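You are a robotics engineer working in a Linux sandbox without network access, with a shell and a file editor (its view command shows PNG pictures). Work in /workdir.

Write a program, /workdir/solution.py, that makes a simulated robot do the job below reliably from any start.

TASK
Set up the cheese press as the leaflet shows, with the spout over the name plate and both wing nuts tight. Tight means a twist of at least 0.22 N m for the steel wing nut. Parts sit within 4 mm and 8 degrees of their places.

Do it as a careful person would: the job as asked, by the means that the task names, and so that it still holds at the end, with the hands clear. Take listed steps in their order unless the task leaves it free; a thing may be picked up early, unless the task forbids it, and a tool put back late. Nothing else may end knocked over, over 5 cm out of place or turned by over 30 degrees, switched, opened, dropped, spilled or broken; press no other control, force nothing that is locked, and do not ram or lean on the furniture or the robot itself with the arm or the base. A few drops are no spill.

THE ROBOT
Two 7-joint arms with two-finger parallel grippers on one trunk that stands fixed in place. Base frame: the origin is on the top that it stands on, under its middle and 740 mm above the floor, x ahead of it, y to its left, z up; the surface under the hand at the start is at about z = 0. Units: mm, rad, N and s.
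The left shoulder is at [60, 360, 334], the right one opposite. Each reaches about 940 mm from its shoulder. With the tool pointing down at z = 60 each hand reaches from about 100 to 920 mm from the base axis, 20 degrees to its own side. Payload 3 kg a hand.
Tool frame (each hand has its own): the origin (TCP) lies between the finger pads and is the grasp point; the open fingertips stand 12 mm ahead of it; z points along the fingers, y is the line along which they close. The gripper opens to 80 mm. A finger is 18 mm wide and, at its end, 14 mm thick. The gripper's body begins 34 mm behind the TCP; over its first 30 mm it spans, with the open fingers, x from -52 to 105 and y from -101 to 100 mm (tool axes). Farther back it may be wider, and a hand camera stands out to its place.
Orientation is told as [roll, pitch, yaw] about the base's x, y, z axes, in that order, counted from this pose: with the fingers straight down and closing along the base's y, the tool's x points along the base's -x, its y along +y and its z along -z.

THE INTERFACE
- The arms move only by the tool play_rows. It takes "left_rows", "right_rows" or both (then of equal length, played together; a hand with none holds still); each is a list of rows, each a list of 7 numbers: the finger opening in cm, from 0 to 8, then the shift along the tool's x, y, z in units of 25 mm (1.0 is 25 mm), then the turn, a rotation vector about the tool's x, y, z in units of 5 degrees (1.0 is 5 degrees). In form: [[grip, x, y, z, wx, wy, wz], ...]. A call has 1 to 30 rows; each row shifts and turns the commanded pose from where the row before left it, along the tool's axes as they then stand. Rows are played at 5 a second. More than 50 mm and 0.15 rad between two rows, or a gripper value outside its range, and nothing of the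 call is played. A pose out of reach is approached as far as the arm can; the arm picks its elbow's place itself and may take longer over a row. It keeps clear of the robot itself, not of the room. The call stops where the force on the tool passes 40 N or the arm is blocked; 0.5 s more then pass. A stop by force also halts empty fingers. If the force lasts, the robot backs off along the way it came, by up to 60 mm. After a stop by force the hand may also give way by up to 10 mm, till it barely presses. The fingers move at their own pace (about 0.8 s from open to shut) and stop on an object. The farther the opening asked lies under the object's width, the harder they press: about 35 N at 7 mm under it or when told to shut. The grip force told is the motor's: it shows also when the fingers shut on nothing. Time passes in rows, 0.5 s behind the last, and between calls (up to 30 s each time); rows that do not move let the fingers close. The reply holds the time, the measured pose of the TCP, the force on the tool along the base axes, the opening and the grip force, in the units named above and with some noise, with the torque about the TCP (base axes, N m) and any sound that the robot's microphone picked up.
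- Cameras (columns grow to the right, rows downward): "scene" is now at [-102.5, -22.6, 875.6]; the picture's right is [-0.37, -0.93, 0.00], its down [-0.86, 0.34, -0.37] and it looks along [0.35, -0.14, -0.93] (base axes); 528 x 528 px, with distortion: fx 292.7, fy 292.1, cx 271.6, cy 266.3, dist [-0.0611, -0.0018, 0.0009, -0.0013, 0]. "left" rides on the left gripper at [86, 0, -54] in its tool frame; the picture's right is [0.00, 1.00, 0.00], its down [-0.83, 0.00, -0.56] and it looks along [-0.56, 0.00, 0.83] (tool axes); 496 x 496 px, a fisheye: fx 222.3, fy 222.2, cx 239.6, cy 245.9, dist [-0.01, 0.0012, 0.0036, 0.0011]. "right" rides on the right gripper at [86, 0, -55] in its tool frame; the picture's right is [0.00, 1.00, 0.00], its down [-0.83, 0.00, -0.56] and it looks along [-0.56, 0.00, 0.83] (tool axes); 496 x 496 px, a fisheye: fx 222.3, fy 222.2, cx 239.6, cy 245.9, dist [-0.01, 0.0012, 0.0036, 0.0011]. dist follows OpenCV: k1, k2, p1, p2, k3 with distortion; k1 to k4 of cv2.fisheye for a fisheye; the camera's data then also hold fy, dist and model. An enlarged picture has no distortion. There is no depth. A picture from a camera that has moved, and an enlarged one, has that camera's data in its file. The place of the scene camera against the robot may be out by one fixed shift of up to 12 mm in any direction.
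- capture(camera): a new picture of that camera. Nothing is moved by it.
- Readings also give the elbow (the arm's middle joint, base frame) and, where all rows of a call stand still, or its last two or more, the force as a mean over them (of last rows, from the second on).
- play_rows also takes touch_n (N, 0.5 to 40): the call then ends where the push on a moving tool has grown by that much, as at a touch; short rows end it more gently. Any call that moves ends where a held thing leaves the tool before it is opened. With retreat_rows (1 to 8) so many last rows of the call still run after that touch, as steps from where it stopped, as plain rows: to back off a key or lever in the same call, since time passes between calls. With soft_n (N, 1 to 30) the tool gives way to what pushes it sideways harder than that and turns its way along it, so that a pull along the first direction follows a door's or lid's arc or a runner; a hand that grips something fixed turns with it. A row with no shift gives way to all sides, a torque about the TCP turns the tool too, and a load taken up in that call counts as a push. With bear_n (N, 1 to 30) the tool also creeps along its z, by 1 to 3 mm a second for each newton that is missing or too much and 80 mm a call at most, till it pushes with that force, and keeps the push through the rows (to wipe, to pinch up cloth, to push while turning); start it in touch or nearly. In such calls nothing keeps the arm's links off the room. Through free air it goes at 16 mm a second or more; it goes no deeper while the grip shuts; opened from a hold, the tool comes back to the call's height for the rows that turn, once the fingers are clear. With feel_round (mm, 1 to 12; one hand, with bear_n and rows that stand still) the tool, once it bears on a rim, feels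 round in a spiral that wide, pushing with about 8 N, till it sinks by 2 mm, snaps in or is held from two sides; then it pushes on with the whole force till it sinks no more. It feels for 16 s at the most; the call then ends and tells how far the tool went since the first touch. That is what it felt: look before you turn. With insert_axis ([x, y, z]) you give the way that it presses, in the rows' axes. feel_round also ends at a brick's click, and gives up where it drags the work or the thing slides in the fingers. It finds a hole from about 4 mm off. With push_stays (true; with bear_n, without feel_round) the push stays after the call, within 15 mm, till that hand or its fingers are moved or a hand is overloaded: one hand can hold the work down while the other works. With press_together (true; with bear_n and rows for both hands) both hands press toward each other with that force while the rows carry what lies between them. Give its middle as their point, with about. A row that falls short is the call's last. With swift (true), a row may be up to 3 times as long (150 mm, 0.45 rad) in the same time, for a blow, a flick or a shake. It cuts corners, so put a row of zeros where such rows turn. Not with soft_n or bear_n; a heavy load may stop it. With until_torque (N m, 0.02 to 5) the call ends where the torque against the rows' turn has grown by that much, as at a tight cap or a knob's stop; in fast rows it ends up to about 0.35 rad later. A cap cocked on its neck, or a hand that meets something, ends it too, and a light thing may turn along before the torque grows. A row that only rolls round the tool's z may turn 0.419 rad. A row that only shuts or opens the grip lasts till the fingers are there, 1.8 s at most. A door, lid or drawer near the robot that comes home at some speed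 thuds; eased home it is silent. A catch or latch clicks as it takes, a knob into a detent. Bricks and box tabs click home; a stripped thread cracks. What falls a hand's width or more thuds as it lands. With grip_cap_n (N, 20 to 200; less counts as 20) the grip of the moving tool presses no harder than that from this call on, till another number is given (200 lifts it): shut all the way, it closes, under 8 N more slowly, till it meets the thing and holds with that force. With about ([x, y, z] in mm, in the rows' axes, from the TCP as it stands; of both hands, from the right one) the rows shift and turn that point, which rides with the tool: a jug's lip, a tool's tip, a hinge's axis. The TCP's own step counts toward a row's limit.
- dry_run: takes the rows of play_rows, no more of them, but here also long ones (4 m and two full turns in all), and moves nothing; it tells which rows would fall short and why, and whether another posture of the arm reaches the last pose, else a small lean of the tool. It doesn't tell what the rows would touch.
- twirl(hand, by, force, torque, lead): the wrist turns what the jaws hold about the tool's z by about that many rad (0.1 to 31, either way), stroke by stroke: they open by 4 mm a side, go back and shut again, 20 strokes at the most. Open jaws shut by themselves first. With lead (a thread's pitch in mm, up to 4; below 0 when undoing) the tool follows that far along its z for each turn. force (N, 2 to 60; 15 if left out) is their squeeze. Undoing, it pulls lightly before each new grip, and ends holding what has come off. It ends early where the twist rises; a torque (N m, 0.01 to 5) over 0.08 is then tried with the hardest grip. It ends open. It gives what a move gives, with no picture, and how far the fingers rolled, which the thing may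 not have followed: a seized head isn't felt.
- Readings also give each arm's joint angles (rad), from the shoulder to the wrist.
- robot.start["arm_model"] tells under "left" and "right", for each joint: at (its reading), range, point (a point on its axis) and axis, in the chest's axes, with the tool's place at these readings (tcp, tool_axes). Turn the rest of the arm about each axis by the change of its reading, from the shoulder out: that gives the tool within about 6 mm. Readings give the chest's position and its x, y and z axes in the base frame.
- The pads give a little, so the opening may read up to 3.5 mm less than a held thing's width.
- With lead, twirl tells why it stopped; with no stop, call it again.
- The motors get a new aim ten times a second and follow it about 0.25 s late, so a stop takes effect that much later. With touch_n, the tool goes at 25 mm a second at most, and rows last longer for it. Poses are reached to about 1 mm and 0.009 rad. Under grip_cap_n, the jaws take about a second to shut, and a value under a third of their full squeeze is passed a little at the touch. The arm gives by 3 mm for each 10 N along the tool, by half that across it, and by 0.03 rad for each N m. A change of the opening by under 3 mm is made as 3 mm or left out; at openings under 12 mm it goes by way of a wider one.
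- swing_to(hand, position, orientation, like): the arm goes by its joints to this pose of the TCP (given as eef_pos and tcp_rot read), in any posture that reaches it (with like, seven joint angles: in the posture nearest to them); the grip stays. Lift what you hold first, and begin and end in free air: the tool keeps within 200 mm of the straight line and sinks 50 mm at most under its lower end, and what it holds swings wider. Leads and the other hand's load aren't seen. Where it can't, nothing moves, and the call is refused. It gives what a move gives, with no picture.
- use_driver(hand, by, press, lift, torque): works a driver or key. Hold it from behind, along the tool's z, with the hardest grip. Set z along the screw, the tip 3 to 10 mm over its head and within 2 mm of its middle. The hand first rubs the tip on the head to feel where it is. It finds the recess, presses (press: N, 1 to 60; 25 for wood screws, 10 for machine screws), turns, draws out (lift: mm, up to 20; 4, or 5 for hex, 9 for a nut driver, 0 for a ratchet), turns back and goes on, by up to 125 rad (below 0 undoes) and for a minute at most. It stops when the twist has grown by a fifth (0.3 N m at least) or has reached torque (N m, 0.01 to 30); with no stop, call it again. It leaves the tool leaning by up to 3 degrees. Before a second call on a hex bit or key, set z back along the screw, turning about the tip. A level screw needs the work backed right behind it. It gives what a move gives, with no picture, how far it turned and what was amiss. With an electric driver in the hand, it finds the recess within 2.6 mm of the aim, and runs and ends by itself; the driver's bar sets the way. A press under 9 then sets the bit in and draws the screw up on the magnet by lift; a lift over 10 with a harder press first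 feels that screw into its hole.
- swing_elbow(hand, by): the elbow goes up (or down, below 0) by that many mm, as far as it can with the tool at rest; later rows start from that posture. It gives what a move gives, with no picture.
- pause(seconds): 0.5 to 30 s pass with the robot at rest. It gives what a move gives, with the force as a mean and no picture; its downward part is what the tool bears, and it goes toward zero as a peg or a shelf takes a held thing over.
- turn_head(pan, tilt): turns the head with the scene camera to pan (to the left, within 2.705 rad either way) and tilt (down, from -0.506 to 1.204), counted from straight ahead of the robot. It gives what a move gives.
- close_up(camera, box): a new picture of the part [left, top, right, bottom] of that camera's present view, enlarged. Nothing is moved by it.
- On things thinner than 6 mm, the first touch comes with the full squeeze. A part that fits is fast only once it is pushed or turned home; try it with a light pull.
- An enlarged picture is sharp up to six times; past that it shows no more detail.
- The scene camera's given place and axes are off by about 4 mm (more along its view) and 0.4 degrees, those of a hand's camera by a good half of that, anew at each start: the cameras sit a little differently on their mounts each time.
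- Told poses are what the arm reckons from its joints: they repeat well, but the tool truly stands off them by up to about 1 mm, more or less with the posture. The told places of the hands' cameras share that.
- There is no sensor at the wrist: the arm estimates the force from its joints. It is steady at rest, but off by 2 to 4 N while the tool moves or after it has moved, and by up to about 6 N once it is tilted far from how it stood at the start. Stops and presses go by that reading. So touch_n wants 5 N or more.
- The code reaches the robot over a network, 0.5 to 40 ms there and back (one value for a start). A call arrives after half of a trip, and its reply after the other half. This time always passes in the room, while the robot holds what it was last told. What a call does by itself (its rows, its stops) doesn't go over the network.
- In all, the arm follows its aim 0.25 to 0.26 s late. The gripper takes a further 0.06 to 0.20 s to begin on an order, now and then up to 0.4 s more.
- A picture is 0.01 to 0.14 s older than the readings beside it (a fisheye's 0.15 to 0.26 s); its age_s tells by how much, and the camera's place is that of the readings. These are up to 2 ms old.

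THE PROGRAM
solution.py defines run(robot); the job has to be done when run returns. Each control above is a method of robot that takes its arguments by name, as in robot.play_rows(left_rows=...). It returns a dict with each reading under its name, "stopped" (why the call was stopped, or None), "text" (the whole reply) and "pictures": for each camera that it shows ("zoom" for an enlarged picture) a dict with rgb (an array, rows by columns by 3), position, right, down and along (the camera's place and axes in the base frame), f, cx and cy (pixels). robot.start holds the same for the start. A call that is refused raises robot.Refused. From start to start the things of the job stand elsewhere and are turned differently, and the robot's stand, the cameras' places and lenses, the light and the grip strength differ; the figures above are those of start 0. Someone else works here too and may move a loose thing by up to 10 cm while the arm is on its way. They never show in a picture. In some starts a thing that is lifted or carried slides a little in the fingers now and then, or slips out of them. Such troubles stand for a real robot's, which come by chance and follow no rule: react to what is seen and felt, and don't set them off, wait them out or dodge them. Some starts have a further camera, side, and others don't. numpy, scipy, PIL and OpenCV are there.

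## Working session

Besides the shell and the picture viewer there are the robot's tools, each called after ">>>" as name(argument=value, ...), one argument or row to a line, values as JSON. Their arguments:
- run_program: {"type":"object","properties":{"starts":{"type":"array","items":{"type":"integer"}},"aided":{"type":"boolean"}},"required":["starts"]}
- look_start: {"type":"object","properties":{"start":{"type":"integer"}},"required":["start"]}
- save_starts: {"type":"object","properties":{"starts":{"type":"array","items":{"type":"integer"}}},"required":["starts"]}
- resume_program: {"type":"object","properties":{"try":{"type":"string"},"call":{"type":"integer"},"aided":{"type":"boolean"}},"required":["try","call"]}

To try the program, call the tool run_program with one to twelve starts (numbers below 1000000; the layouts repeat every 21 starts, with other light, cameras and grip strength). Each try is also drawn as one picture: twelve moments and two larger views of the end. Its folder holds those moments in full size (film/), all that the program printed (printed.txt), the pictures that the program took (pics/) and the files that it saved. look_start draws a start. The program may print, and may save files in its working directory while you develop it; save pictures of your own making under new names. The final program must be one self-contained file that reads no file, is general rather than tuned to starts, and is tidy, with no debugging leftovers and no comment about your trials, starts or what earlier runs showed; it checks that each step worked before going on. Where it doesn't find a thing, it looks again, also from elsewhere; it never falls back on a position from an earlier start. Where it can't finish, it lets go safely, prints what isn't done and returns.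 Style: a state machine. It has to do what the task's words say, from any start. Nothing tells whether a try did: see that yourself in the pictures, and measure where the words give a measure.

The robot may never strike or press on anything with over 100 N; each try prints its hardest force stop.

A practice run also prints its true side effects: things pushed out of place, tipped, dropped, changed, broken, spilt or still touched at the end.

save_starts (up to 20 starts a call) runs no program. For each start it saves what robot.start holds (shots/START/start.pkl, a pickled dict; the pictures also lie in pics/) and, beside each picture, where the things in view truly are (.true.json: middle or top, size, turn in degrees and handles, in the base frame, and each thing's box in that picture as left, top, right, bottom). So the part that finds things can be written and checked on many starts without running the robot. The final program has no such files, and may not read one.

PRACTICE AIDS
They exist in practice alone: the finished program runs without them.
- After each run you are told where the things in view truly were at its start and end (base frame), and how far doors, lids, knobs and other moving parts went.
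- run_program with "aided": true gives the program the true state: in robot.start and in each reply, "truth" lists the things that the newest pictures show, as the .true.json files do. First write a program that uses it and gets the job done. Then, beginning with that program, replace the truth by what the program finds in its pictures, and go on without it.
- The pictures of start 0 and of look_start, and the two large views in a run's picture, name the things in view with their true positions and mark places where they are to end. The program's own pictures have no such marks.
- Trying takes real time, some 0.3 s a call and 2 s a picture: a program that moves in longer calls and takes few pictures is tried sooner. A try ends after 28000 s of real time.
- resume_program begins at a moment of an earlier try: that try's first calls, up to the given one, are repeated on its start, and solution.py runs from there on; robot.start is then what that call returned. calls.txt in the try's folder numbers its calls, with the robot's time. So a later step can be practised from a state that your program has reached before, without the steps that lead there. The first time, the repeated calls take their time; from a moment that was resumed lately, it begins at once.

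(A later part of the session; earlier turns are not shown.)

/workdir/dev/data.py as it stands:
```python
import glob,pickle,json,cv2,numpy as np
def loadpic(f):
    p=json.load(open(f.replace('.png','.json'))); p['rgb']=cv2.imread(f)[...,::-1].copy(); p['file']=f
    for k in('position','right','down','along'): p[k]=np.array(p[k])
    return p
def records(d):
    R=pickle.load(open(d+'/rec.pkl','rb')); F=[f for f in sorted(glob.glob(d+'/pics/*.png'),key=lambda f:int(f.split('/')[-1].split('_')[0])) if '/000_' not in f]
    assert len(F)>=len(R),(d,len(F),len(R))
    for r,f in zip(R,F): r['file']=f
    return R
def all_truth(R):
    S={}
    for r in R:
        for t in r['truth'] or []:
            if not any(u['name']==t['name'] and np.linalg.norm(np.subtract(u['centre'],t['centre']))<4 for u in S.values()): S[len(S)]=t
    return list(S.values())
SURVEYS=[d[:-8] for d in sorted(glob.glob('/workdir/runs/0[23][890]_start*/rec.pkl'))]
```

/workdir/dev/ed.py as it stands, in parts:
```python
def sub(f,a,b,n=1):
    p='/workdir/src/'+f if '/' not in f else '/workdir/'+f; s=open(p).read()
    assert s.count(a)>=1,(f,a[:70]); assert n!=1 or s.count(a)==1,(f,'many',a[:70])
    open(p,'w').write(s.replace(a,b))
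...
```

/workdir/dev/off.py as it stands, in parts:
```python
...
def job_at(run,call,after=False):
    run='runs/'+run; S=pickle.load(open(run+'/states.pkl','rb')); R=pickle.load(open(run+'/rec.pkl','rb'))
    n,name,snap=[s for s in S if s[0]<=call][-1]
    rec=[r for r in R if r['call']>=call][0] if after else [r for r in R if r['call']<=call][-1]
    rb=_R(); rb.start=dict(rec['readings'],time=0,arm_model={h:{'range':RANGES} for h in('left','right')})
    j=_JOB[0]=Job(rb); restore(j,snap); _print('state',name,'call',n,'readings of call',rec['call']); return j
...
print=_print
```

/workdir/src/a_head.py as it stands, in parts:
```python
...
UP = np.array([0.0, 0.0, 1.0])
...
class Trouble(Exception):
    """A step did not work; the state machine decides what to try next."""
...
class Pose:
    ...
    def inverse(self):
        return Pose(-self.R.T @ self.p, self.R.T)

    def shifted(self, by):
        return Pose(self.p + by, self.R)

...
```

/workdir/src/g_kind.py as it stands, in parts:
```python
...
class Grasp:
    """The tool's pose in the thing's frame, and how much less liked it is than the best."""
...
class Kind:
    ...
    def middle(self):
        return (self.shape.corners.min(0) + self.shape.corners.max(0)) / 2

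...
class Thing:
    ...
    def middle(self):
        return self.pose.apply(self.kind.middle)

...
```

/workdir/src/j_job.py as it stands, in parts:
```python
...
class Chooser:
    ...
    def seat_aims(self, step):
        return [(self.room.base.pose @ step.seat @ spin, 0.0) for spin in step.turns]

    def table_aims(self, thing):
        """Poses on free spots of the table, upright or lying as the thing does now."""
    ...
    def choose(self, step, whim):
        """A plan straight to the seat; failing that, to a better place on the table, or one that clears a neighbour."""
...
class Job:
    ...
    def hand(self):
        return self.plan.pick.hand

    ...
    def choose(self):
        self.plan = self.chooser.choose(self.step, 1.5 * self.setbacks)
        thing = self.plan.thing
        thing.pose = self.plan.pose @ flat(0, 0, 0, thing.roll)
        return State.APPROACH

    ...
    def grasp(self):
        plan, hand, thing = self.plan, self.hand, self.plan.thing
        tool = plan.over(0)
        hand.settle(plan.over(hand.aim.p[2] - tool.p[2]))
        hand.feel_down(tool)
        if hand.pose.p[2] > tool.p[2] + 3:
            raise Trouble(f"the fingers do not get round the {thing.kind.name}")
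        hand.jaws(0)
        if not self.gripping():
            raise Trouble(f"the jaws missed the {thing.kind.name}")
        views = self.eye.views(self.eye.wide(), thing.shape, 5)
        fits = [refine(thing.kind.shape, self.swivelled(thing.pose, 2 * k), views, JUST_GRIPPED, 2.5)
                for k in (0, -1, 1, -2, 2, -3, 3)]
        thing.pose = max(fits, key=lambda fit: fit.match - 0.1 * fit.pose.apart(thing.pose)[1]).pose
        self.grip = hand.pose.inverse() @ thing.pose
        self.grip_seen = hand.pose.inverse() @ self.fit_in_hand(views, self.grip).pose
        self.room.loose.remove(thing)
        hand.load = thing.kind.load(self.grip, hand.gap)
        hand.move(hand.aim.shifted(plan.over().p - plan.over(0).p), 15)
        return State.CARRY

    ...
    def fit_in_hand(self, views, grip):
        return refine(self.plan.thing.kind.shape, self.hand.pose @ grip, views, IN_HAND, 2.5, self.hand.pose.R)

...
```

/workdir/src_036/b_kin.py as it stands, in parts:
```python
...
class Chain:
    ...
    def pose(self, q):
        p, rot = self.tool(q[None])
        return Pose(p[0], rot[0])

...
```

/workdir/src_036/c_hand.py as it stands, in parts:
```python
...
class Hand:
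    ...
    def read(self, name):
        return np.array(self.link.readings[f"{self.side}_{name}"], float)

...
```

```bash
cd /workdir && cat src/h_find.py src/i_room.py
```

```text
# ---------------------------------------------------------------------------------------------
# Finding the things on the table
# ---------------------------------------------------------------------------------------------
TABLE_X, TABLE_LENGTH, WALL_GAP = (-80.0, 775.0), 1395.0, 56.0
CELL = 3
ROBOT_SHAPE = drum(62, 0, 140, 99) + drum(40, 0, 450, 99) + together(
    (box((-95, 85), (-100, 100), (0, 40), 99) + drum(78, 0, 140, 99).at(flat(50, 0))
     + drum(68, 0, 450, 99).at(flat(60, 0))).at(flat(0, y)) for y in (-360, 360))


def likeness(tone, colour):
    mean, spread = np.array(colour, np.float32)
    return np.exp(-0.5 * (((tone - mean) / spread) ** 2).sum(-1))


def paint(image, pixels, value):
    cv2.fillConvexPoly(image, cv2.convexHull(np.clip(pixels, -9999, 9999).round().astype(np.int32)), value)


def disc(radius):
    return cv2.getStructuringElement(cv2.MORPH_ELLIPSE, (2 * int(radius) + 1,) * 2)


def on_table(points, table, margin):
    """Which points lie on the table, whose left edge is at y = table."""
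    x, y = points[..., 0], points[..., 1]
    return (x > TABLE_X[0] + margin) & (x < TABLE_X[1] - margin) & (y > table - TABLE_LENGTH + margin) & (y < table - margin)


class Chart:
    """A plan view with its tones against the table's, and the part of it that is not yet accounted for."""

    def __init__(self, view):
        self.view = view
        tone = cv2.resize(view.tone, None, fx=1 / CELL, fy=1 / CELL, interpolation=cv2.INTER_AREA)
        cells = np.stack(np.meshgrid(np.arange(tone.shape[1]), np.arange(tone.shape[0])), -1)
        self.ground = view.place(cells * CELL + (CELL - 1) / 2, 0)
        x, y = self.ground[..., 0], self.ground[..., 1]
        table = np.median(tone[(x > 130) & (x < 520) & (np.abs(y) < 450)], axis=0)
        for _ in range(2):
            bare = (likeness(tone - table, BARE) ** 2 + 1e-3)[..., None] * np.ones(3, np.float32)
            table = cv2.GaussianBlur(tone * bare, (0, 0), 45 / CELL) / cv2.GaussianBlur(bare, (0, 0), 45 / CELL)
            table = np.median(table[(x > 130) & (x < 520) & (np.abs(y) < 450)], axis=0) * 0.2 + table * 0.8
        self.plain, self.tone = tone, tone - table
        self.open = np.ones(x.shape, np.uint8)
        self.account_for(view.cover + ROBOT_SHAPE)

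    def cells(self, points):
        return (self.view.project(points)[0] - (CELL - 1) / 2) / CELL

    def silhouette(self, shape):
        inside = np.zeros_like(self.open)
        for hull in shape.hulls:
            paint(inside, self.cells(hull), 1)
        return inside

    def account_for(self, shape, margin=0):
        self.open &= 1 - cv2.dilate(self.silhouette(shape), disc(margin / CELL))

    def left_edge(self):
        """The y of the table's edge along the wall."""
        x, y = self.ground[0, :, 0], self.ground[3:-3, 0, 1]
        rows = np.median(self.plain[:, (x > 130) & (x < 700), 1:], axis=1)
        step = np.linalg.norm(rows[6:] - rows[:-6], axis=1) + np.linalg.norm(rows[4:-2] - rows[2:-4], axis=1)
        return y[(step * (y > 420)).argmax()]

    def clutter(self, table, width):
        """Solids round the unknown things of that width or more, which are then accounted for."""
        strange = (likeness(self.tone, ANY_BARE) < 0.25) & (self.ground[..., 0] > 140) & on_table(self.ground, table, 6)
        strange = cv2.morphologyEx(strange * self.open, cv2.MORPH_OPEN, disc(1))
        strange = cv2.morphologyEx(cv2.morphologyEx(strange, cv2.MORPH_CLOSE, disc(3)), cv2.MORPH_OPEN, disc(2))
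        count, labels = cv2.connectedComponents(strange)
        solids = []
        for patch in (labels == label for label in range(1, count)):
            inner = 2 * CELL * cv2.distanceTransform(patch.astype(np.uint8), cv2.DIST_L2, 3).max()
            if inner >= width:
                points = self.ground[patch]
                paint(self.open, self.cells(np.vstack([points + shift for shift in circle(10, 0, 8)])), 0)
                if points[:, 1].mean() * self.view.camera.p[1] > 0:
                    solids.append(prism_round(points, 0, min(175, 3.5 * inner), 12))
        return solids

    def guesses(self, kind, rest, table, keep):
        """Poses at which the kind's colour fills its outline and ends there."""
        like = likeness(self.tone, kind.colour) * self.open
        hulls = [rest.pose.apply(hull) for hull in kind.shape.hulls[:1 if kind is BASE else None]]
        if kind is LEAFLET:
            hulls = box((-210, 210), (-96.5, -72), (0, 24), 99).hulls
        height = np.vstack(hulls)[:, 2].max() * 0.75
        scale = self.view.camera.p[2] / (self.view.camera.p[2] - height) / CELL
        size = int(np.linalg.norm(np.vstack(hulls)[:, :2], axis=1).max() * scale) + 7
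        angles = np.arange(0, max(rest.period, 0.01), np.pi / 18 if size > 40 else np.pi / 9)
        if kind is LEAFLET:
            angles = np.radians(np.arange(-120, -59, 3))
        scores = []
        for yaw in angles:
            inside = np.zeros((2 * size + 1,) * 2, np.uint8)
            for hull in hulls:
                paint(inside, (hull @ yawed(yaw).T)[:, :2] * (scale, -scale) + size, 1)
            around = cv2.dilate(inside, disc(6)) - cv2.dilate(inside, disc(2))
            scores.append(cv2.filter2D(like, -1, inside / inside.sum() - around / around.sum(),
                                       borderType=cv2.BORDER_CONSTANT))
        score, yaw = np.max(scores, 0), angles[np.argmax(scores, 0)]
        places = self.view.camera.p + (self.ground - self.view.camera.p) / (scale * CELL)
        score *= on_table(places, table, 22)
        found = []
        while len(found) < keep and score.max() > 0.12:
            peak = np.unravel_index(score.argmax(), score.shape)
            found.append((score[peak], flat(*places[peak][:2], 0, yaw[peak])))
            cv2.circle(score, (int(peak[1]), int(peak[0])), min(size - 2, 14), 0, -1)
        return found

    def colour_share(self, thing):
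        """How well the open part of the thing's outline is filled with its colour, and how much of it is open."""
        inside = self.silhouette(thing.shape)
        shown = (inside & self.open) > 0
        return likeness(self.tone[shown], thing.kind.colour).sum() / (shown.sum() + 1), shown.sum() / (inside.sum() + 1)


def locate(shape, guesses, views, reach, freedom, cover=NOTHING):
    """The best fit of the shape near the guesses."""
    starts, pitch = [], 0.0
    for group in [[view] for view in views] + [views] * (len(views) > 1):
        more, step = scan(shape, guesses, group, reach, cover)
        starts, pitch = starts + more, max(pitch, step)
    fits = [refine(shape, start, views, freedom, 1.5 * pitch, cover=cover) for start in starts]
    return max(fits, key=lambda fit: fit.match * fit.count / (fit.count + 10), default=Fit(guesses[0], 0.0, 0.0))


def turns_of(kind, rest, spot):
    """Poses that a rough guess of a resting thing may stand for."""
    if kind is TRAY:
        angles = np.arange(0, 2 * np.pi, 0.08)
    elif not rest.period:
        angles = [0.0]
    elif kind in (LEAFLET, BASE, BEAM):
        angles = np.arange(-3, 4) * 0.035
    else:
        angles = np.add.outer(np.arange(0, rest.period, np.pi), np.arange(-2, 3) * 0.17).ravel()
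    return [spot @ flat(0, 0, 0, yaw) @ rest.pose for yaw in angles]


def find(kind, charts, table, known, rests):
    """All that looks like the kind in the charts, best first."""
    cover, found = together(thing.shape for thing in known), []
    for rest in rests:
        guesses = sorted(((*guess, chart) for chart in charts for guess in chart.guesses(kind, rest, table, 8)),
                         key=lambda guess: -guess[0])
        for score, spot, chart in guesses[:12]:
            if score < 0.45 * guesses[0][0]:
                break
            freedom = ON_TABLE if rest.period else ROUND_ON_TABLE
            fit = locate(kind.shape, turns_of(kind, rest, spot), [chart.view], 30 if kind is LEAFLET else 14, freedom, cover)
            thing = Thing(kind, fit.pose)
            share, shown = chart.colour_share(thing)
            thing.match = fit.match * min(1, share / 0.35) * min(1, shown / 0.8) * fit.count / (fit.count + 5)
            found.append(thing)
    return sorted(found, key=lambda thing: -thing.match)


def pick_out(kind, count, charts, table, known, doubted=()):
    """Up to so many things of the kind, which are then accounted for. Other rests are tried if the first is poor."""
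    def worth(thing):
        return thing.match * 0.7 ** sum(k is kind and np.linalg.norm(p - thing.middle) < 15 for k, p in doubted)

    found = []
    for rests in (kind.rests[:1], kind.rests[1:]):
        found = sorted(found + find(kind, charts, table, known, rests), key=worth, reverse=True)
        best = []
        for thing in found:
            if worth(thing) > 0.35 and all(np.linalg.norm(thing.middle - other.middle) > 17 for other in best):
                best.append(thing)
        if len(best) >= count and worth(best[count - 1]) > 0.7:
            break
    for thing in best[:count]:
        for chart in charts:
            chart.account_for(thing.shape, 6)
    return best[:count]


# ---------------------------------------------------------------------------------------------
# The hand cameras
# ---------------------------------------------------------------------------------------------
CAMERA = np.array([86.0, 0.0, -54.0])
# The borders of one finger's black pad in the tool frame, with the jaws wide open.
PAD_LINES = np.array([[(7.5, 50.1, -3.95), (8.0, 49.75, 8.1)], [(5.8, 48.95, -4.9), (-8.7, 48.95, -4.9)],
                      [(7.45, 43, 10.6), (7.45, 48, 10.6)], [(-9.95, 42, -4.85), (-9.95, 48, -4.85)]])
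PADS = marks(*(line(a * (1, side, 1), b * (1, side, 1), NONE, NONE, 0.6) for a, b in PAD_LINES for side in (1, -1)))


class Eye:
    """A hand's camera, with the shift that corrects its told place."""

    def __init__(self, hand):
        self.hand, self.shift = hand, NONE

    def view(self, picture):
        return View.of(picture, self.hand.pose.R @ self.shift, gripper_shape(self.hand.gap).at(self.hand.pose))

    def wide(self):
        self.hand.link.call("pause", seconds=0.5)
        return self.view(self.hand.link.call("capture", camera=self.hand.side)["pictures"][self.hand.side])

    def zoom(self, wide, points):
        pixels, last = wide.project(points)[0], len(wide.tone) - 1
        half = np.clip(np.ptp(pixels, axis=0).max() / 2, 25, last / 2)
        middle = np.clip((pixels.min(0) + pixels.max(0)) / 2, half, last - half)
        region = [int(value) for value in (*(middle - half), *(middle + half))]
        return self.view(self.hand.link.call("close_up", camera=self.hand.side, box=region)["pictures"]["zoom"])

    def views(self, wide, shape, margin):
        """An enlarged view of the shape if it shows small; else the wide one, and enlarged ones of its small pieces."""
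        def small(hulls, size):
            grown = [np.vstack([hull + shift for shift in circle(margin, 0, 4)]) for hull in hulls]
            shown = [(points, *wide.project(points)) for points in grown]
            return [self.zoom(wide, points) for points, pixels, inside in shown
                    if inside.all() and np.ptp(pixels, axis=0).max() < size]

        return small([shape.corners], 200) or [wide, *small(shape.hulls, 80)]

    def plan_view(self):
        wide = self.wide()
        x, y = wide.camera.p[:2].round()
        outward = 1 if self.hand.side == "left" else -1
        tiles = [self.zoom(wide, circle(325, 0, 8, x + dx, y + outward * dy)[1::2])
                 for dx in (-170, 230) for dy in (-480, -90, 300)]
        return plan_view([wide, *tiles], (-100, 900), (y - 660, y + 660))

    def calibrate(self):
        """Finds the camera's true place from where it sees the open fingers."""
        self.hand.jaws(80)
        self.shift = NONE
        view = self.zoom(self.wide(), self.hand.pose.apply([(0, -58, 0), (0, 58, 0)]))
        view.cover, tool = NOTHING, self.hand.pose
        guesses = [tool @ flat(0.83 * up - 0.56 * far, y, 0.56 * up + 0.83 * far)
                   for far in (-10, -5, 0, 5, 10) for y in (-6, -3, 0, 3, 6) for up in (-6, -3, 0, 3, 6)]
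        fit = max((refine(PADS, guess, [view], np.array([4, 4, 4, 0, 0, 0.0]), 2.0, tool.R) for guess in guesses),
                  key=lambda fit: fit.match)
        if fit.match < 0.7:
            raise Trouble(f"the {self.hand.side} camera does not show the fingers")
        self.shift = -tool.inverse().apply(fit.pose.p)


# ---------------------------------------------------------------------------------------------
# What is known of the room
# ---------------------------------------------------------------------------------------------
BACK_WALL = prism(1275, 0, 0, 2000, 0, (500, 2000))
WALL_SHELF = prism(1160, 0, 520, 2000, 0, (500, 2000))
UNSURVEYED = prism(400, 0, 0, 270, 0, (250, 2000))


class Room:
    def __init__(self):
        self.table = None
        self.leaflet = None
        self.base = None
        self.clutter = []
        self.loose = []
        self.placed = []
        self.doubted = []

    @property
    def press(self):
        return [self.base, *self.placed]

    @property
    def things(self):
        return [thing for thing in (self.leaflet, *self.press, *self.loose) if thing]

    def cover(self, *left_out):
        return together(thing.shape for thing in self.things if thing not in left_out)

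    def solids(self):
        """The solids that the arms keep clear of, by the thing that they belong to."""
        solids = {thing: thing.solids for thing in (*self.loose, *self.placed)}
        rest = UNSURVEYED if self.table is None else prism(0, self.table + WALL_GAP + 1000, 0, 2000, 0, (2000, 1000))
        solids["room"] = [BACK_WALL, WALL_SHELF, rest, *self.clutter]
        if self.base:
            solids["board"], solids["rods"] = self.base.solids[:1], self.base.solids[1:]
            solids["pegs"] = [prism(*peg[:2], 0, PEG_TOP, 4) for peg in self.base.pose.apply(PEGS)]
        if self.leaflet:
            pose = self.leaflet.pose
            solids["leaflet"] = [prism(*pose.p[:2], 0, 268, 4, (214, 96.5), pose.yaw, 0.58)]
        return solids

    def move_press(self, change):
        for thing in self.press:
            thing.pose = change @ thing.pose

    def fit_press(self, views, reach, cover=NOTHING):
        """Fits the base with all that is on it; it counts as moved only if it is seen well."""
        pose = self.base.pose
        whole = together(thing.shape for thing in self.press).at(pose.inverse())
        fit = locate(whole, [pose], views, reach, ON_TABLE, cover + self.cover(*self.press))
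        if fit.match > SEEN and fit.count > 40:
            self.move_press(fit.pose @ pose.inverse())
            return True
        return False

    def greyness(self, view, side):
        """By how much the middle of a long side of the base is less yellow than its ends; nan if it is hidden."""
        def yellowness(xs):
            points = self.base.pose.apply([(x, side * (BOARD_HALF[1] + 2), z) for x in xs for z in (11, 16, 21)])
            pixels, shown = view.project(points)
            shown &= ~(view.cover + self.cover(self.base)).hides(view.camera.p, points)
            return np.median(sample(view.tone, pixels[None, shown])[0, :, 2]) if shown.mean() > 0.3 else np.nan

        return yellowness([*range(-112, -66, 4), *range(68, 113, 4)]) - yellowness(range(-44, 45, 4))

    def refit(self, thing, views, reach):
        """Fits a thing to close views near where it was seen, in its other rests too; tells whether it is there."""
        kind, cover = thing.kind, self.cover(thing, *([self.base] if thing.on_press else []))
        spot = flat(*thing.middle[:2])

        def fit_near(guesses):
            freedom = ROUND_ON_TABLE if kind.is_round and abs(guesses[0].R[2, 2]) > 0.99 else ON_TABLE
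            rough = locate(kind.shape, guesses if freedom[5] else guesses[:1], views, reach, freedom, cover)
            return refine(kind.shape, rough.pose, views, freedom, 2, cover=cover)

        fit = fit_near([spot @ flat(0, 0, 0, yaw * reach / kind.size) @ spot.inverse() @ thing.pose for yaw in (0, -0.6, 0.6)])
        for rest in kind.rests if fit.match < SURE and not thing.on_press else ():
            other = fit_near([spot @ spin @ rest.pose for spin in yaws(int(kind.size))])
            fit = other if other.match > fit.match + 0.05 else fit
        doubts = sum(k is kind and np.linalg.norm(p - thing.middle) < 15 for k, p in self.doubted)
        if fit.match < kind.least_match * 0.9 ** doubts:
            return False
        thing.pose = fit.pose
        return True

    def survey(self, views, wanted):
        """Finds the base, the wanted kinds and what else stands on the table."""
        charts = [Chart(view) for view in views]
        if self.table is None:
            self.table = charts[0].left_edge()
        self.loose, self.clutter, known = [], [], []

        def look_for(kind, count=1):
            found = pick_out(kind, count, charts, self.table, known, self.doubted) if count else []
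            known.extend(found)
            return found

        self.leaflet = next(iter(look_for(LEAFLET)), self.leaflet)
        if self.base is None:
            self.base = next(iter(look_for(BASE)), None)
        elif not self.fit_press(views, 8):
            for base in pick_out(BASE, 1, charts, self.table, known):
                turned = wrap(base.pose.yaw - self.base.pose.yaw, np.pi)
                self.move_press(flat(*base.pose.p, self.base.pose.yaw + turned) @ self.base.pose.inverse())
        if self.base:
            known.extend(thing for thing in self.press if thing not in known)
            for chart in charts:
                chart.account_for(together(thing.shape for thing in self.press), 6)
        for kinds, width in (((TRAY, HOOP, BEAM, FOLLOWER), 62), ((SPRING, NUT, PUSHER), 18)):
            for kind in kinds:
                self.loose += look_for(kind, wanted.count(kind))
            self.clutter += [solid for chart in charts for solid in chart.clutter(self.table, width)]

    def free_spots(self, thing, count):
        """Well spread places on the table with room for the thing, each with its cost."""
        spots = np.array([(x, y, 10.0) for x in range(170, 621, 30) for y in range(-660, 661, 30)])
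        solids = [solid for owner, own in self.solids().items() if owner is not thing for solid in own]
        free = prism_distance(spots, solids + ROBOT_SOLIDS) - thing.kind.size
        cost = (np.linalg.norm(spots[:, :2] - (400, 0.4 * self.base.pose.p[1]), axis=1) / 130
                + np.maximum(0, 70 - free) / 25)
        cost[(free < 15) | ~on_table(spots, self.table, thing.kind.size + 60)] = np.inf
        found = []
        while len(found) < count and np.isfinite(cost.min()):
            best = cost.argmin()
            found.append((spots[best, :2], cost[best]))
            cost[np.linalg.norm(spots - spots[best], axis=1) < 110] = np.inf
        return found
```

```bash
cd /workdir && cat > /tmp/e.py <<'EOF'
exec(open('/workdir/dev/ed.py').read())
sub('src/j_job.py','''        self.grip = hand.pose.inverse() @ thing.pose
        self.grip_seen = hand.pose.inverse() @ self.fit_in_hand(views, self.grip).pose
''','''        in_hand = self.fit_in_hand(views, hand.pose.inverse() @ thing.pose)
        if in_hand.match < thing.kind.least_match - 0.1 - 0.08 * self.setbacks:
            raise Trouble(f"the {thing.kind.name} does not lie in the jaws as it should")
        self.grip, self.grip_seen = hand.pose.inverse() @ thing.pose, hand.pose.inverse() @ in_hand.pose
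''')
EOF
cat dev/ed.py; python3 /tmp/e.py; cat dev/mock.py | head -70; cat dev/off.py | head -80
```

```text
def sub(f,a,b,n=1):
    p='/workdir/src/'+f if '/' not in f else '/workdir/'+f; s=open(p).read()
    assert s.count(a)>=1,(f,a[:70]); assert n!=1 or s.count(a)==1,(f,'many',a[:70])
    open(p,'w').write(s.replace(a,b))
def between(f,a,b,new):
    p='/workdir/src/'+f if '/' not in f else '/workdir/'+f; s=open(p).read()
    assert s.count(a)==1,(f,a,s.count(a)); i=s.index(a); j=s.index(b,i+1)
    open(p,'w').write(s[:i]+new+s[j:])
import sys,time,glob,os,pickle; sys.path[:0]=['/workdir','/workdir/dev']; os.chdir('/workdir')
for _f in sorted(glob.glob('/workdir/src/*.py')): exec(compile(open(_f).read(),_f,'exec'))
from lay import things
np.set_printoptions(precision=2,suppress=True,linewidth=200)
KINDS={'cheese press leaflet':LEAFLET,'press base':BASE,'drip tray':TRAY,'curd hoop':HOOP,'press beam':BEAM,'follower disc':FOLLOWER,'press spring':SPRING,'steel wing nut':NUT,'pusher block':PUSHER}
def true_pose(t):
    P=flat(*t['centre'][:2],t['foot_top_z'][0],np.radians(t['yaw']))
    if t['name']=='drip tray': P=P@flat(0,14)
    if t['name']=='steel wing nut': P=P@ON_SIDE.shifted(np.array([0,11.5,8.5]))
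    return P
class Rob: pass
def job_of(s,T=None):
    r=Rob(); r.start=pickle.load(open(f'shots/0/start.pkl','rb'))
    for h in('left','right'): r.start[h+'_joint angles']=PARK.tolist()
    j=Job(r); room=j.room; T=T or things(s); room.table=580
    for t in T:
        if t['name']=='canning jar':
            room.clutter.append(prism(*t['centre'][:2],0,t['size'][2]+5,t['size'][0]/2+14))
            if t['centre'][0]==620: room.table=t['centre'][1]+730+580
            if t['centre'][0]==690: room.table=t['centre'][1]-280+580
            continue
        th=Thing(KINDS[t['name']],true_pose(t))
        if th.kind is BASE: room.base=th
        elif th.kind is LEAFLET: room.leaflet=th
        else: room.loose.append(th)
    return j
def play(j,tag):
    room=j.room; out=[]
    for step in STEPS:
        for k in range(3):
            j.planner.solids=room.solids(); t=time.time()
            if not j.in_sight(): out.append('?'); break
            try: p=j.chooser.choose(step,0)
            except Trouble as e: out.append('FAIL-'+step.kind.name); room.loose.remove([t for t in room.loose if t.kind is step.kind][0]); break
            out.append('%s%s%.0f/%.0fs'%(p.pick.hand.side[0],('' if p.to_press else 'RELAY')+('' if p.pick.idle is PARK else '*'),p.cost,time.time()-t))
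            if p.to_press: room.loose.remove(p.thing); break
            tool=p.pick.hand.chain.pose(p.put.entry); p.thing.pose=(tool@p.grasp.inverse()).shifted(-UP*HOVER)
        room.placed.append(Thing(step.kind,room.base.pose@step.seat,1,True))
    j.planner.solids=room.solids()
    for nut in room.placed[-2:]:
        ways=[Fork.way(nut.pose.p,a) for a in np.arange(12)*np.pi/6]
        R=[r for i in IDLE for h in j.hands for r in j.planner.reaches(h,ways,Load(FORK_OPEN),('rods',*room.placed),[5.*(i is not PARK)]*12,i)]
        out.append('F%.0f'%min(r.cost for r in R) if R else 'FAIL-fork')
    print(tag,room.base.pose.p[:2],' '.join(out),flush=True)
if __name__=='__main__':
    from data import *
    for d in list({int(d.split('start')[-1])%21:d for d in SURVEYS}.values())[int(sys.argv[1])::int(sys.argv[2])]:
        play(job_of(0,all_truth([r for r in records(d) if r['tag'] in('park','tile')])),d.split('/')[-1])
# offline job from a recorded run: job_at(run, call) gives the job restored at the last state entered before that call
import sys; sys.path[:0]=['/workdir/dev']
exec(open("/workdir/dev/rv.py").read())
class _R:
    class Refused(Exception): pass
def job_at(run,call,after=False):
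    run='runs/'+run; S=pickle.load(open(run+'/states.pkl','rb')); R=pickle.load(open(run+'/rec.pkl','rb'))
    n,name,snap=[s for s in S if s[0]<=call][-1]
    rec=[r for r in R if r['call']>=call][0] if after else [r for r in R if r['call']<=call][-1]
    rb=_R(); rb.start=dict(rec['readings'],time=0,arm_model={h:{'range':RANGES} for h in('left','right')})
    j=_JOB[0]=Job(rb); restore(j,snap); _print('state',name,'call',n,'readings of call',rec['call']); return j
def breakdown(j,h,q,load,other):
    fingers = np.vstack([FINGER_BALLS + (0, load.gap / 2, 0, 0)] * 2); fingers[len(FINGER_BALLS):, 1] *= -1
    carried = np.vstack([HAND_BALLS, fingers, load.balls]); C=h.chain.balls(q[None],carried)[0]; r=np.r_[LINK_BALLS[:,4],carried[:,3]]
    L=len(LINK_BALLS); tr=int((LINK_BALLS[:,0]<2).sum()); o={}
    for i,s in enumerate(ROBOT_SOLIDS):
        d=prism_distance(C[tr:],[s])-r[tr:]
        if d.min()<20: o['rs%d'%i]=(round(float(d.min()),1),int(d.argmin()+tr-L))
    d=C[:L+len(HAND_BALLS),2]-r[:L+len(HAND_BALLS)]; o['table']=(round(float(d.min()),1),int(d.argmin()-L))
    D=np.linalg.norm(C[L-8:,None]-C[None,:tr],axis=2)-r[L-8:,None]-r[:tr]; o['trunk']=round(float(D.min()-13),1)
    fa=int((LINK_BALLS[:,0]<5).sum()); D=np.linalg.norm(C[L:,None]-C[None,tr:fa],axis=2)-r[L:,None]-r[tr:fa]; o['fore']=round(float(D.min()+5),1)
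    M=j.planner.other(h).chain.balls(other[None],WHOLE_HAND)[0]; D=np.linalg.norm(C[:,None]-M[None],axis=2)-r[:,None]-np.r_[LINK_BALLS[:,4],WHOLE_HAND[:,3]]
    a,b=np.unravel_index(D.argmin(),D.shape); o['mate']=(round(float(D.min()),1),int(a-L),int(b))
    for k,v in j.planner.solids.items():
        d=prism_distance(C,v)-r
        if d.min()<15: o[getattr(getattr(k,'kind',k),'name',k)]=(round(float(d.min()),1),int(d.argmin()-L))
    return o
print=_print
```

```bash
cd /workdir && cat dev/aid.py
```

```text
import time as _time, pickle as _pickle
np.set_printoptions(precision=2,suppress=True,linewidth=200)
_LOG=[None]; _N=[0]; _P=[0]; _REC=[]; _SNAP=[]; _JOB=[None]; _ST=['']
KINDS={'cheese press leaflet':LEAFLET,'press base':BASE,'drip tray':TRAY,'curd hoop':HOOP,'press beam':BEAM,'follower disc':FOLLOWER,'press spring':SPRING,'steel wing nut':NUT,'pusher block':PUSHER}
BYNAME={k.name:k for k in KINDS.values()}
def log(*a):
    if _LOG[0] is None: _LOG[0]=open('log.txt','w')
    print(*a,file=_LOG[0],flush=True)
_print=print
def print(*a,**k):
    _print(*a,**k)
    if 'file' not in k: log('!!',*a)
_call=Link.call
def _logged(self,name,**kw):
    _N[0]+=1
    try: r=_call(self,name,**kw)
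    except Trouble as e:
        log('  #%d'%_N[0],name,'REFUSED',e,kw if name=='swing_to' else ''); raise
    if r.get('truth'): self.truth=r['truth']
    if name in('capture','close_up'):
        _P[0]+=1; log('  #%d pic %d %s'%(_N[0],_P[0],kw))
        _REC.append(dict(tag=_ST[0],call=_N[0],cam=kw['camera'],zoom=name=='close_up',truth=r.get('truth'),snap=snapshot(_JOB[0]),readings={k:v for k,v in self.readings.items() if k.startswith(('left_','right_'))}))
    h=kw.get('hand') or ('left' if 'left_rows' in kw else 'right' if 'right_rows' in kw else None)
    if h and h+'_eef_pos' in r:
        ex=[l[:130] for l in r['text'].split('\n') if not l.startswith(('stops so far','left_','right_','chest','head','time','left joints','right joints'))]
        opt={k:v for k,v in kw.items() if k not in('left_rows','right_rows','hand','position','orientation','like')}
        log('  #%d %s %s t%.1f p%s r%s F%s T%s g%.1f/%.0f'%(_N[0],name[:5],h[0],r['time'],r[h+'_eef_pos'],r[h+'_tcp_rot'],r[h+'_wrist_force'],r[h+'_wrist_torque'],r[h+'_finger_gap'],r[h+'_grasp_force']),opt or '',ex or '', 'qerr %.2f'%np.abs(np.array(r[h+'_joint angles'])-kw['like']).max() if 'like' in kw else '',np.array(r[h+'_joint angles']) if 'like' in kw else '')
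    return r
Link.call=_logged
def _pp(p): return None if p is None else (p.p.tolist(),p.R.tolist())
def _up(p): return None if p is None else Pose(np.array(p[0]),np.array(p[1]))
def _tp(t): return None if t is None else (t.kind.name,_pp(t.pose),t.on_press)
def _tu(t): return None if t is None else Thing(BYNAME[t[0]],_up(t[1]),1.0,t[2])
def snapshot(j):
    r=j.room; p=j.plan
    return dict(table=r.table,leaflet=_tp(r.leaflet),base=_tp(r.base),clutter=[tuple(map(float,c)) for c in r.clutter],loose=[_tp(t) for t in r.loose],placed=[_tp(t) for t in r.placed],
      doubted=[(k.name,q.tolist()) for k,q in r.doubted],shift=[j.eyes[h].shift.tolist() for h in j.hands],opening=[h.opening for h in j.hands],aims=[_pp(h.aim) for h in j.hands],
      flags={k:(list(v) if isinstance(v,list) else v) for k,v in vars(j).items() if isinstance(v,(bool,int,float)) or k=='to_tighten'},poses={k:_pp(getattr(j,k)) for k in('aim','grip','grip_seen')},
      plan=p and dict(thing=_tp(p.thing),index=r.loose.index(p.thing) if p.thing in r.loose else None,pose=_pp(p.pose),grasp=_pp(p.grasp),side=p.pick.hand.side,pick=p.pick.entry.tolist(),idle=p.pick.idle.tolist(),put=p.put.entry.tolist(),to_press=p.to_press))
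def restore(j,s):
    r=j.room; r.table=s['table']; r.leaflet=_tu(s['leaflet']); r.base=_tu(s['base']); r.clutter=list(s['clutter']); r.loose=[_tu(t) for t in s['loose']]; r.placed=[_tu(t) for t in s['placed']]
    r.doubted=[(BYNAME[k],np.array(q)) for k,q in s['doubted']]
    for h,sh,o,a in zip(j.hands,s['shift'],s['opening'],s['aims']): j.eyes[h].shift=np.array(sh); h.opening=o; h.aim=_up(a); h.load=Load(h.gap)
    for k,v in s['flags'].items(): setattr(j,k,v)
    for k,v in s['poses'].items(): setattr(j,k,_up(v))
    p=s['plan']
    if p:
        h=next(h for h in j.hands if h.side==p['side']); t=_tu(p['thing']) if p['index'] is None else r.loose[p['index']]
        j.plan=Plan(0,next(x for x in STEPS[len(r.placed):] if x.kind is t.kind) if len(r.placed)<9 else STEPS[-1],t,_up(p['pose']),_up(p['grasp']),Reach(h,0,np.array(p['pick']),np.array(p['idle']),0),Reach(h,0,np.array(p['put']),np.array(p['idle']),0),p['to_press'])
        if j.grip: h.load=t.kind.load(j.grip,h.gap)
    j.planner.solids=r.solids()
def vs(kind,pose):
    T=[t for t in getattr(_JOB[0].link,'truth',None) or [] if KINDS.get(t['name']) is kind]; m=pose.apply(kind.middle)
    if not T: return 'at %s'%m.round(1)
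    t=min(T,key=lambda t:np.linalg.norm(t['centre']-m))
    return 'at %s err %s yaw %.0f/%s tilt %.0f/%s'%(m.round(1),(m-t['centre']).round(1),np.degrees(pose.yaw),t['yaw'],np.degrees(np.arccos(np.clip(pose.R[2,2],-1,1))),t['tilt'])
def _wrap(cls,name,after):
    f=getattr(cls,name)
    def g(self,*a,**k):
        r=f(self,*a,**k); after(self,r,*a); return r
    setattr(cls,name,g)
_LAST=[None]
_refine=refine
def refine(*a,**k):
    _LAST[0]=_refine(*a,**k); return _LAST[0]
_locate=locate
def locate(shape,guesses,views,reach,*a,**k):
    f=_locate(shape,guesses,views,reach,*a,**k); _LAST[0]=f
    if _ST[0]!='survey': log('   locate m%.2f n%.0f moved %s %.1fdeg'%(f.match,f.count,(f.pose.p-guesses[0].p).round(1),np.degrees(wrap(f.pose.yaw-guesses[0].yaw))))
    return f
_wrap(Room,'refit',lambda s,r,t,*a:log('=refit',t.kind.name,r,'m%.2f n%.0f'%(_LAST[0].match,_LAST[0].count),vs(t.kind,t.pose)))
_wrap(Room,'fit_press',lambda s,r,*a:log('=press',r,vs(BASE,s.base.pose)))
_wrap(Room,'greyness',lambda s,r,v,side:log('=grey',side,r))
_wrap(Room,'survey',lambda s,r,*a:[log('=found',t.kind.name,'%.2f'%t.match,vs(t.kind,t.pose)) for t in s.things]+[log('=clutter',s.table,np.array(s.clutter).round(0).tolist())])
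_wrap(Job,'fit_in_hand',lambda s,r,*a:_FH.append(round(float(r.match),2)))
_FH=[]
def _gl(s,r,*a):
    log('=grip',s.plan.thing.kind.name,_FH,s.grip.p.round(1),vs(s.plan.thing.kind,s.hand.pose@s.grip)); _FH.clear()
_wrap(Job,'check_grip',_gl)
_wrap(Job,'let_in',lambda s,r,*a:log('=let_in',s.step.kind.name,r,'foot %.1f'%s.hand.pose.apply(s.grip.p)[2]))
_wrap(Job,'fork_over',lambda s,r,n:log('=nut',vs(NUT,n.pose),'z %.1f'%n.pose.p[2]))
_wrap(Fork,'stroke',lambda s,r,*a:log('=stroke',a,'%.2f'%r[0],r[1],'z %.1f'%s.nut.pose.p[2]))
_wrap(Job,'choose',lambda s,r:log('=plan',s.plan.thing.kind.name,s.hand.side,'cost %.1f (%.1f %.1f)'%(s.plan.cost,s.plan.pick.cost,s.plan.put.cost),'press' if s.plan.to_press else 'RELAY','grasp',s.plan.grasp.p.round(0),'lean %.2f'%np.arccos(-s.plan.grasp.R[2,2]),s.plan.pick.entry,s.plan.put.entry))
def _state(name):
    f=getattr(Job,name)
    def g(self):
        _ST[0]=name; _SNAP.append((_N[0],name,snapshot(self))); t=_time.process_time()
        log('STATE',name,'call',_N[0],'t%.0f'%self.link.readings['time'],'placed',len(self.room.placed),'setbacks',self.setbacks)
        try: return f(self)
        finally: log('   cpu %s %.1f'%(name,_time.process_time()-t))
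    setattr(Job,name,g)
for _s in State:
    if _s is not State.DONE: _state(_s.name.lower())
RANGES=[[-2.86234, 2.86234], [-1.72788, 1.72788], [-2.86234, 2.86234], [0.10472, 3.03687], [-2.86234, 2.86234], [-0.57596, 3.12414], [-3.64774, 2.07694]]
RESUME=None
def _dump():
    _pickle.dump(_REC,open('rec.pkl','wb')); _pickle.dump(_SNAP,open('states.pkl','wb'))
def guard(seconds):
    import threading,os,sys
    def stop():
        _print('GUARD: out of real time',flush=True); _dump()
        import faulthandler; faulthandler.dump_traceback(file=sys.stdout); sys.stdout.flush(); os._exit(3)
    t=threading.Timer(seconds,stop); t.daemon=True; t.start()
GUARD=3600
def run(robot):
    guard(GUARD)
    robot.start.setdefault('arm_model',{h:{'range':RANGES} for h in('left','right')})
    job=_JOB[0]=Job(robot); job.link.truth=robot.start.get('truth')
    if RESUME:
        _N[0],name,snap=RESUME; restore(job,snap); job.start=lambda:State[name.upper()]
    try: job.run()
    finally:
        _dump()
        if robot.start.get('truth') is not None: log('END',[(t['name'],t['centre'],t['yaw'],t['tilt']) for t in job.link.call('capture',camera='scene')['truth']])
```

```bash
cd /workdir && (OMP_NUM_THREADS=1 timeout 550 python3 dev/mock.py 0 2 > /tmp/m0.txt 2>&1 & OMP_NUM_THREADS=1 timeout 550 python3 dev/mock.py 1 2 > /tmp/m1.txt 2>&1; wait); cat /tmp/m0.txt /tmp/m1.txt | cut -c1-220
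```

```text
030_start43 [245.  74.] r5/3s r1/1s r11/2s r1/1s l5/1s l3/2s l4/1s l3/2s l7/1s F1 F1
030_start45 [366. 195.] l10/2s r1/1s r1/1s l3/1s l4/0s r4/2s r4/1s rRELAY7/6s l4/2s lRELAY8/2s l4/1s F1 F1
030_start48 [482. 424.] lRELAY13/7s l2/1s l1/2s l1/1s l1/0s l4/1s r3/2s l5/2s l4/1s l3/1s F1 F1
030_start52 [ 363. -135.] r4/1s l2/1s l7/1s l1/0s r12/1s r3/0s r4/2s r4/1s r4/0s F1 F1
030_start54 [373. 246.] l11/2s r1/1s r2/1s l4/0s l4/0s l3/1s r4/1s l3/1s r10/0s F1 F1
030_start57 [387. 276.] l6/1s l1/1s l2/0s r4/2s r5/1s l4/4s r6/2s l3/1s r6/1s F1 F2
029_start40 [219.  22.] l3/2s r1/1s l8/1s r1/1s l5/1s r3/1s l3/1s r4/2s l6/1s F1 F1
030_start29 [ 284. -100.] r5/2s l1/1s r9/1s l1/1s r5/0s l4/2s l5/2s r4/0s rRELAY18/3s r3/2s F1 F1
030_start35 [336. 162.] l5/1s r1/1s r1/1s l2/0s l7/1s l4/2s l4/1s l3/0s l4/1s F1 F1
030_start39 [ 234. -178.] l2/2s l1/1s r18/2s l2/0s l10/1s r4/3s l5/2s r3/2s r5/1s F6 F1
028_start23 [323. -91.] r2/1s l1/1s r1/1s l1/1s r5/0s r5/3s r13/6s l4/1s r6/2s F1 F1
028_start25 [ 325. -199.] l3/2s l2/1s r9/2s l1/0s r11/1s r4/2s r3/1s r4/3s r15/2s F1 F1
029_start28 [372.  57.] l3/1s r2/1s l1/1s r1/1s r4/0s l3/1s l4/2s l3/1s l3/1s F1 F1
029_start32 [198. -12.] r4/1s l1/1s r8/1s l1/1s l4/0s r3/1s l4/1s l8/1s lRELAY14/1s l5/1s F1 F3
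029_start34 [286. -72.] l2/2s l5/2s r1/0s l1/1s r10/1s r4/3s r9/2s r4/2s lRELAY7/2s l5/1s F1 F1
029_start37 [350. 180.] l6/1s r1/1s l2/0s l3/0s rRELAY16/2s r4/0s r3/1s r3/0s l3/2s l4/1s F1 F1
030_start26 [368. 265.] l10/1s r1/1s r1/0s l3/0s l7/1s l3/2s r3/0s l3/0s l12/1s F3 F1
030_start30 [ 351. -224.] r4/1s r3/1s r3/0s l1/0s r5/0s r4/2s r4/2s r6/2s r8/2s F1 F1
030_start38 [380. 171.] l3/1s r1/1s l1/0s r1/1s r9/1s r3/1s l3/0s l3/1s r12/0s F1 F1
```

```bash
cd /workdir && cat dev/rv.py | head -60; grep -n "^STATE\|^!!" runs/036_start78/log.txt | tail -24 | cut -c1-140; grep -n "^STATE\|^!!" runs/036_start74/log.txt | tail -14 | cut -c1-140
```

```text
# recorded views of whole runs
import sys,glob,os,pickle; sys.path[:0]=['/workdir','/workdir/dev']; os.chdir('/workdir')
for _f in sorted(glob.glob('/workdir/src/*.py'))+['dev/aid.py']: exec(compile(open(_f).read(),_f,'exec'))
log=lambda *a:None
from data import loadpic,records
def view_of(r):
    h=r['cam']; R=r['readings']; pose=Pose(np.array(R[h+'_eef_pos']),Rotation.from_euler('xyz',R[h+'_tcp_rot']).as_matrix()@TOOL_DOWN)
    sh=np.array(r['snap']['shift'][h=='right']); p=loadpic(r['file'])
    v=View.of(p,pose.R@sh,gripper_shape(R[h+'_finger_gap']).at(pose)); v.rgb=p['rgb']; v.tool=pose; return v
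def held_of(r):
    g=_up(r['snap']['poses']['grip'])
    return NOTHING if g is None else BYNAME[r['snap']['plan']['thing'][0]].shape.at(view_of(r).tool@g)
def true_of(r,name):
    T=[t for t in r['truth'] or [] if KINDS.get(t['name']) is BYNAME[name]]; return T
def draw(v,shapes,cover=NOTHING,scale=2,crop=None):
    im=cv2.resize(v.rgb[...,::-1].copy(),None,fx=scale,fy=scale,interpolation=cv2.INTER_CUBIC)
    for s,c in zip(shapes,((0,0,255),(255,0,0),(0,255,0))):
        for p in v.project(v.outline(s,cover)[0])[0]: cv2.circle(im,tuple(((p+.5)*scale-.5).round().astype(int).tolist()),1,c,-1)
    return im if crop is None else im[crop[1]*scale:crop[3]*scale,crop[0]*scale:crop[2]*scale]
859:STATE choose call 551 t591 placed 6 setbacks 6
862:STATE approach call 551 t591 placed 6 setbacks 6
874:STATE choose call 558 t610 placed 6 setbacks 6
876:!! choose: no arm can move the spring
877:STATE recover call 558 t610 placed 6 setbacks 7
880:STATE survey call 560 t617 placed 6 setbacks 7
913:STATE choose call 580 t630 placed 6 setbacks 7
916:STATE approach call 580 t630 placed 6 setbacks 7
928:STATE choose call 587 t648 placed 6 setbacks 7
930:!! choose: no arm can move the spring
931:STATE recover call 587 t648 placed 6 setbacks 8
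934:STATE survey call 589 t655 placed 6 setbacks 8
965:STATE choose call 607 t663 placed 6 setbacks 8
968:STATE approach call 607 t663 placed 6 setbacks 8
979:STATE choose call 613 t679 placed 6 setbacks 8
981:!! choose: no arm can move the spring
982:STATE recover call 613 t679 placed 6 setbacks 9
985:STATE survey call 615 t686 placed 6 setbacks 9
1017:STATE choose call 634 t695 placed 6 setbacks 9
1020:STATE approach call 634 t695 placed 6 setbacks 9
1031:STATE choose call 640 t710 placed 6 setbacks 9
1033:!! choose: no arm can move the spring
1034:STATE give_up call 640 t710 placed 6 setbacks 10
1039:!! Not done: the spring is not in place; the wing nut is not in place; the wing nut is not in place; the wing nuts are not known to be 
683:!! carry: there is no way to put the wing nut down
684:STATE recover call 476 t475 placed 8 setbacks 7
687:STATE carry call 478 t478 placed 8 setbacks 7
692:!! carry: there is no way to put the wing nut down
693:STATE recover call 481 t479 placed 8 setbacks 8
696:STATE carry call 483 t483 placed 8 setbacks 8
701:!! carry: there is no way to put the wing nut down
702:STATE recover call 486 t484 placed 8 setbacks 9
705:STATE carry call 488 t487 placed 8 setbacks 9
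710:!! carry: there is no way to put the wing nut down
711:STATE give_up call 491 t488 placed 8 setbacks 10
713:STATE carry call 492 t489 placed 8 setbacks 10
718:!! give up: there is no way to put the wing nut down
719:!! Not done: the wing nut is not in place; the wing nuts are not known to be tight
```

```bash
cd /workdir && cat > /tmp/t1.py <<'EOF'
exec(open('/workdir/dev/off.py').read())
import time
j=job_at('036_start78',558)
for t in j.room.loose: print(t.kind.name,t.middle.round(0),t.pose.R[2].round(2),t.pose.yaw)
print('base',j.room.base.pose.p,j.room.base.pose.yaw)
t0=time.time()
try:
    p=j.chooser.choose(j.step,0); print(p.thing.kind.name,p.thing.middle,p.to_press,p.cost,p.pick.hand.side,time.time()-t0)
except Trouble as e: print(e,time.time()-t0)
j=job_at('036_start74',449,True)
plan=j.plan; ch=j.chooser
print(j.grip.p,j.grip.R.round(2),j.hand.side)
for to_press,drop in [(True,0),(False,0),(False,3),(False,8)]:
    aims = ch.seat_aims(plan.step) if to_press else ch.table_aims(plan.thing)
    aims = [(aim.shifted(UP * drop), cost) for aim, cost in aims]
    puts = ch.puts(j.hand, plan.step, [Grasp(j.grip.inverse(), 0.0)], aims, to_press, plan.pick.idle)
    print(to_press,drop,len(aims),len(puts),puts[0][0].cost if puts else None)
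EOF
python3 /tmp/t1.py
```

```text
state recover call 558 readings of call 558
spring [ 94. 179.   9.] [0. 1. 0.] -2.2859477305349567
wing nut [ 237. -242.    8.] [0.36 0.93 0.  ] 1.581036627224842
wing nut [ 81. 161.   8.] [0.36 0.93 0.  ] -0.46030674528061644
base [385.29 275.18   0.  ] 1.3241876252671583
wing nut [ 81.16 160.9    8.45] False 14.8204704250815 left 3.822336196899414
state carry call 448 readings of call 450
[6.59 7.04 4.6 ] [[-0.73 -0.55 -0.41]
 [ 0.5  -0.01 -0.87]
 [ 0.47 -0.84  0.28]] left
True 0 12 0 None
False 0 64 0 None
False 3 64 0 None
False 8 64 124 5.685149576401177
```

```bash
cd /workdir && grep -n "^STATE\|^!!\|^=found\|^END" runs/036_start71/log.txt | tail -42 | cut -c1-170
```

```text
1495:STATE recover call 952 t944 placed 8 setbacks 7
1497:STATE survey call 953 t946 placed 8 setbacks 7
1514:=found leaflet 0.59 at [ 601.1 -318.1  132.5]
1515:=found base 0.81 at [ 283.5 -101.2  111.1] err [-0.5 -1.2  1.1] yaw 6/6.0 tilt 0/0
1516:=found drip tray 0.79 at [ 285.  -113.8   42. ] err [-0.  -0.8 -0. ] yaw 6/6.0 tilt 0/0
1517:=found curd hoop 0.69 at [ 284.8 -100.5   73.5] err [ 0.8 -0.5 -0.5] yaw -16/-79.0 tilt 0/0
1518:=found follower 0.68 at [ 284.  -100.6  101.5] err [ 1.  -0.6  0.5] yaw 36/80.0 tilt 0/0
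1519:=found pusher 0.54 at [ 284.7 -101.   122. ] err [ 1.7  0.  -0. ] yaw -24/66.0 tilt 0/0
1520:=found beam 0.78 at [ 282.6 -100.1  159. ] err [-0.4 -0.1 -0. ] yaw 6/6.0 tilt 0/0
1521:=found spring 0.84 at [ 194.  -110.3  186. ] err [-2.  -1.3 -0. ] yaw 156/-126.0 tilt 0/0
1522:=found spring 0.84 at [372.3 -90.7 186. ] err [ 1.3  0.3 -0. ] yaw 6/-38.0 tilt 0/0
1523:=found wing nut 0.76 at [ 194.6 -109.3  220.4] err [-1.4 -0.3 -0.6] yaw -24/159.0 tilt 0/0
1527:!! survey: the left arm was hindered: stopped (left hand): the force on the tool passed its limit at 213 N (the readings are from after the stop); the commanded pose
1528:STATE recover call 971 t958 placed 8 setbacks 8
1530:STATE survey call 972 t961 placed 8 setbacks 8
1547:=found leaflet 0.59 at [ 601.1 -318.3  132.5]
1548:=found base 0.81 at [ 283.6 -101.2  111.1] err [-0.4 -1.2  1.1] yaw 6/6.0 tilt 0/0
1549:=found drip tray 0.79 at [ 285.  -113.7   42. ] err [ 0.  -0.7 -0. ] yaw 6/6.0 tilt 0/0
1550:=found curd hoop 0.69 at [ 284.9 -100.5   73.5] err [ 0.9 -0.5 -0.5] yaw -16/-79.0 tilt 0/0
1551:=found follower 0.68 at [ 284.  -100.5  101.5] err [ 1.  -0.5  0.5] yaw 36/80.0 tilt 0/0
1552:=found pusher 0.54 at [ 284.8 -101.   122. ] err [ 1.8  0.  -0. ] yaw -24/66.0 tilt 0/0
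1553:=found beam 0.78 at [ 282.7 -100.1  159. ] err [-0.3 -0.1 -0. ] yaw 6/6.0 tilt 0/0
1554:=found spring 0.84 at [ 194.1 -110.3  186. ] err [-1.9 -1.3 -0. ] yaw 156/-126.0 tilt 0/0
1555:=found spring 0.84 at [372.4 -90.7 186. ] err [ 1.4  0.3 -0. ] yaw 6/-38.0 tilt 0/0
1556:=found wing nut 0.76 at [ 194.6 -109.2  220.4] err [-1.4 -0.2 -0.6] yaw -24/159.0 tilt 0/0
1560:!! survey: the left arm was hindered: stopped (left hand): the force on the tool passed its limit at 73 N (the readings are from after the stop); the commanded pose 
1561:STATE recover call 990 t973 placed 8 setbacks 9
1563:STATE survey call 991 t976 placed 8 setbacks 9
1581:=found leaflet 0.57 at [ 602.3 -327.2  132.5]
1582:=found base 0.81 at [ 283.5 -101.2  111.1] err [-0.5 -1.2  1.1] yaw 6/6.0 tilt 1/0
1583:=found drip tray 0.79 at [ 285.  -113.7   42. ] err [-0.  -0.7 -0. ] yaw 6/6.0 tilt 1/0
1584:=found curd hoop 0.69 at [ 284.8 -100.4   73.5] err [ 0.8 -0.4 -0.5] yaw -16/-79.0 tilt 1/0
1585:=found follower 0.68 at [ 284.  -100.5  101.5] err [ 1.  -0.5  0.5] yaw 36/80.0 tilt 1/0
1586:=found pusher 0.54 at [ 284.7 -100.9  122. ] err [ 1.7  0.1 -0. ] yaw -24/66.0 tilt 1/0
1587:=found beam 0.78 at [ 282.6 -100.1  159. ] err [-0.4 -0.1 -0. ] yaw 6/6.0 tilt 1/0
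1588:=found spring 0.84 at [ 194.  -110.2  186. ] err [-2.  -1.2 -0. ] yaw 156/-126.0 tilt 1/0
1589:=found spring 0.84 at [372.3 -90.7 186. ] err [ 1.3  0.3 -0. ] yaw 6/-38.0 tilt 1/0
1590:=found wing nut 0.76 at [ 194.6 -109.2  220.4] err [-1.4 -0.2 -0.6] yaw -24/159.0 tilt 1/0
1594:!! survey: the left arm was hindered: stopped (left hand): the force on the tool passed its limit at 78 N (the readings are from after the stop); the commanded pose 
1595:STATE give_up call 1010 t989 placed 8 setbacks 10
1597:!! Not done: the wing nut is not in place; the wing nuts are not known to be tight
1600:END [('press base', [284.0, -100.0, 110.0], 6.0, 0), ('drip tray', [285.0, -113.0, 42.0], 6.0, 0), ('curd hoop', [284.0, -100.0, 74.0], -79.0, 0), ('follower disc', 
```

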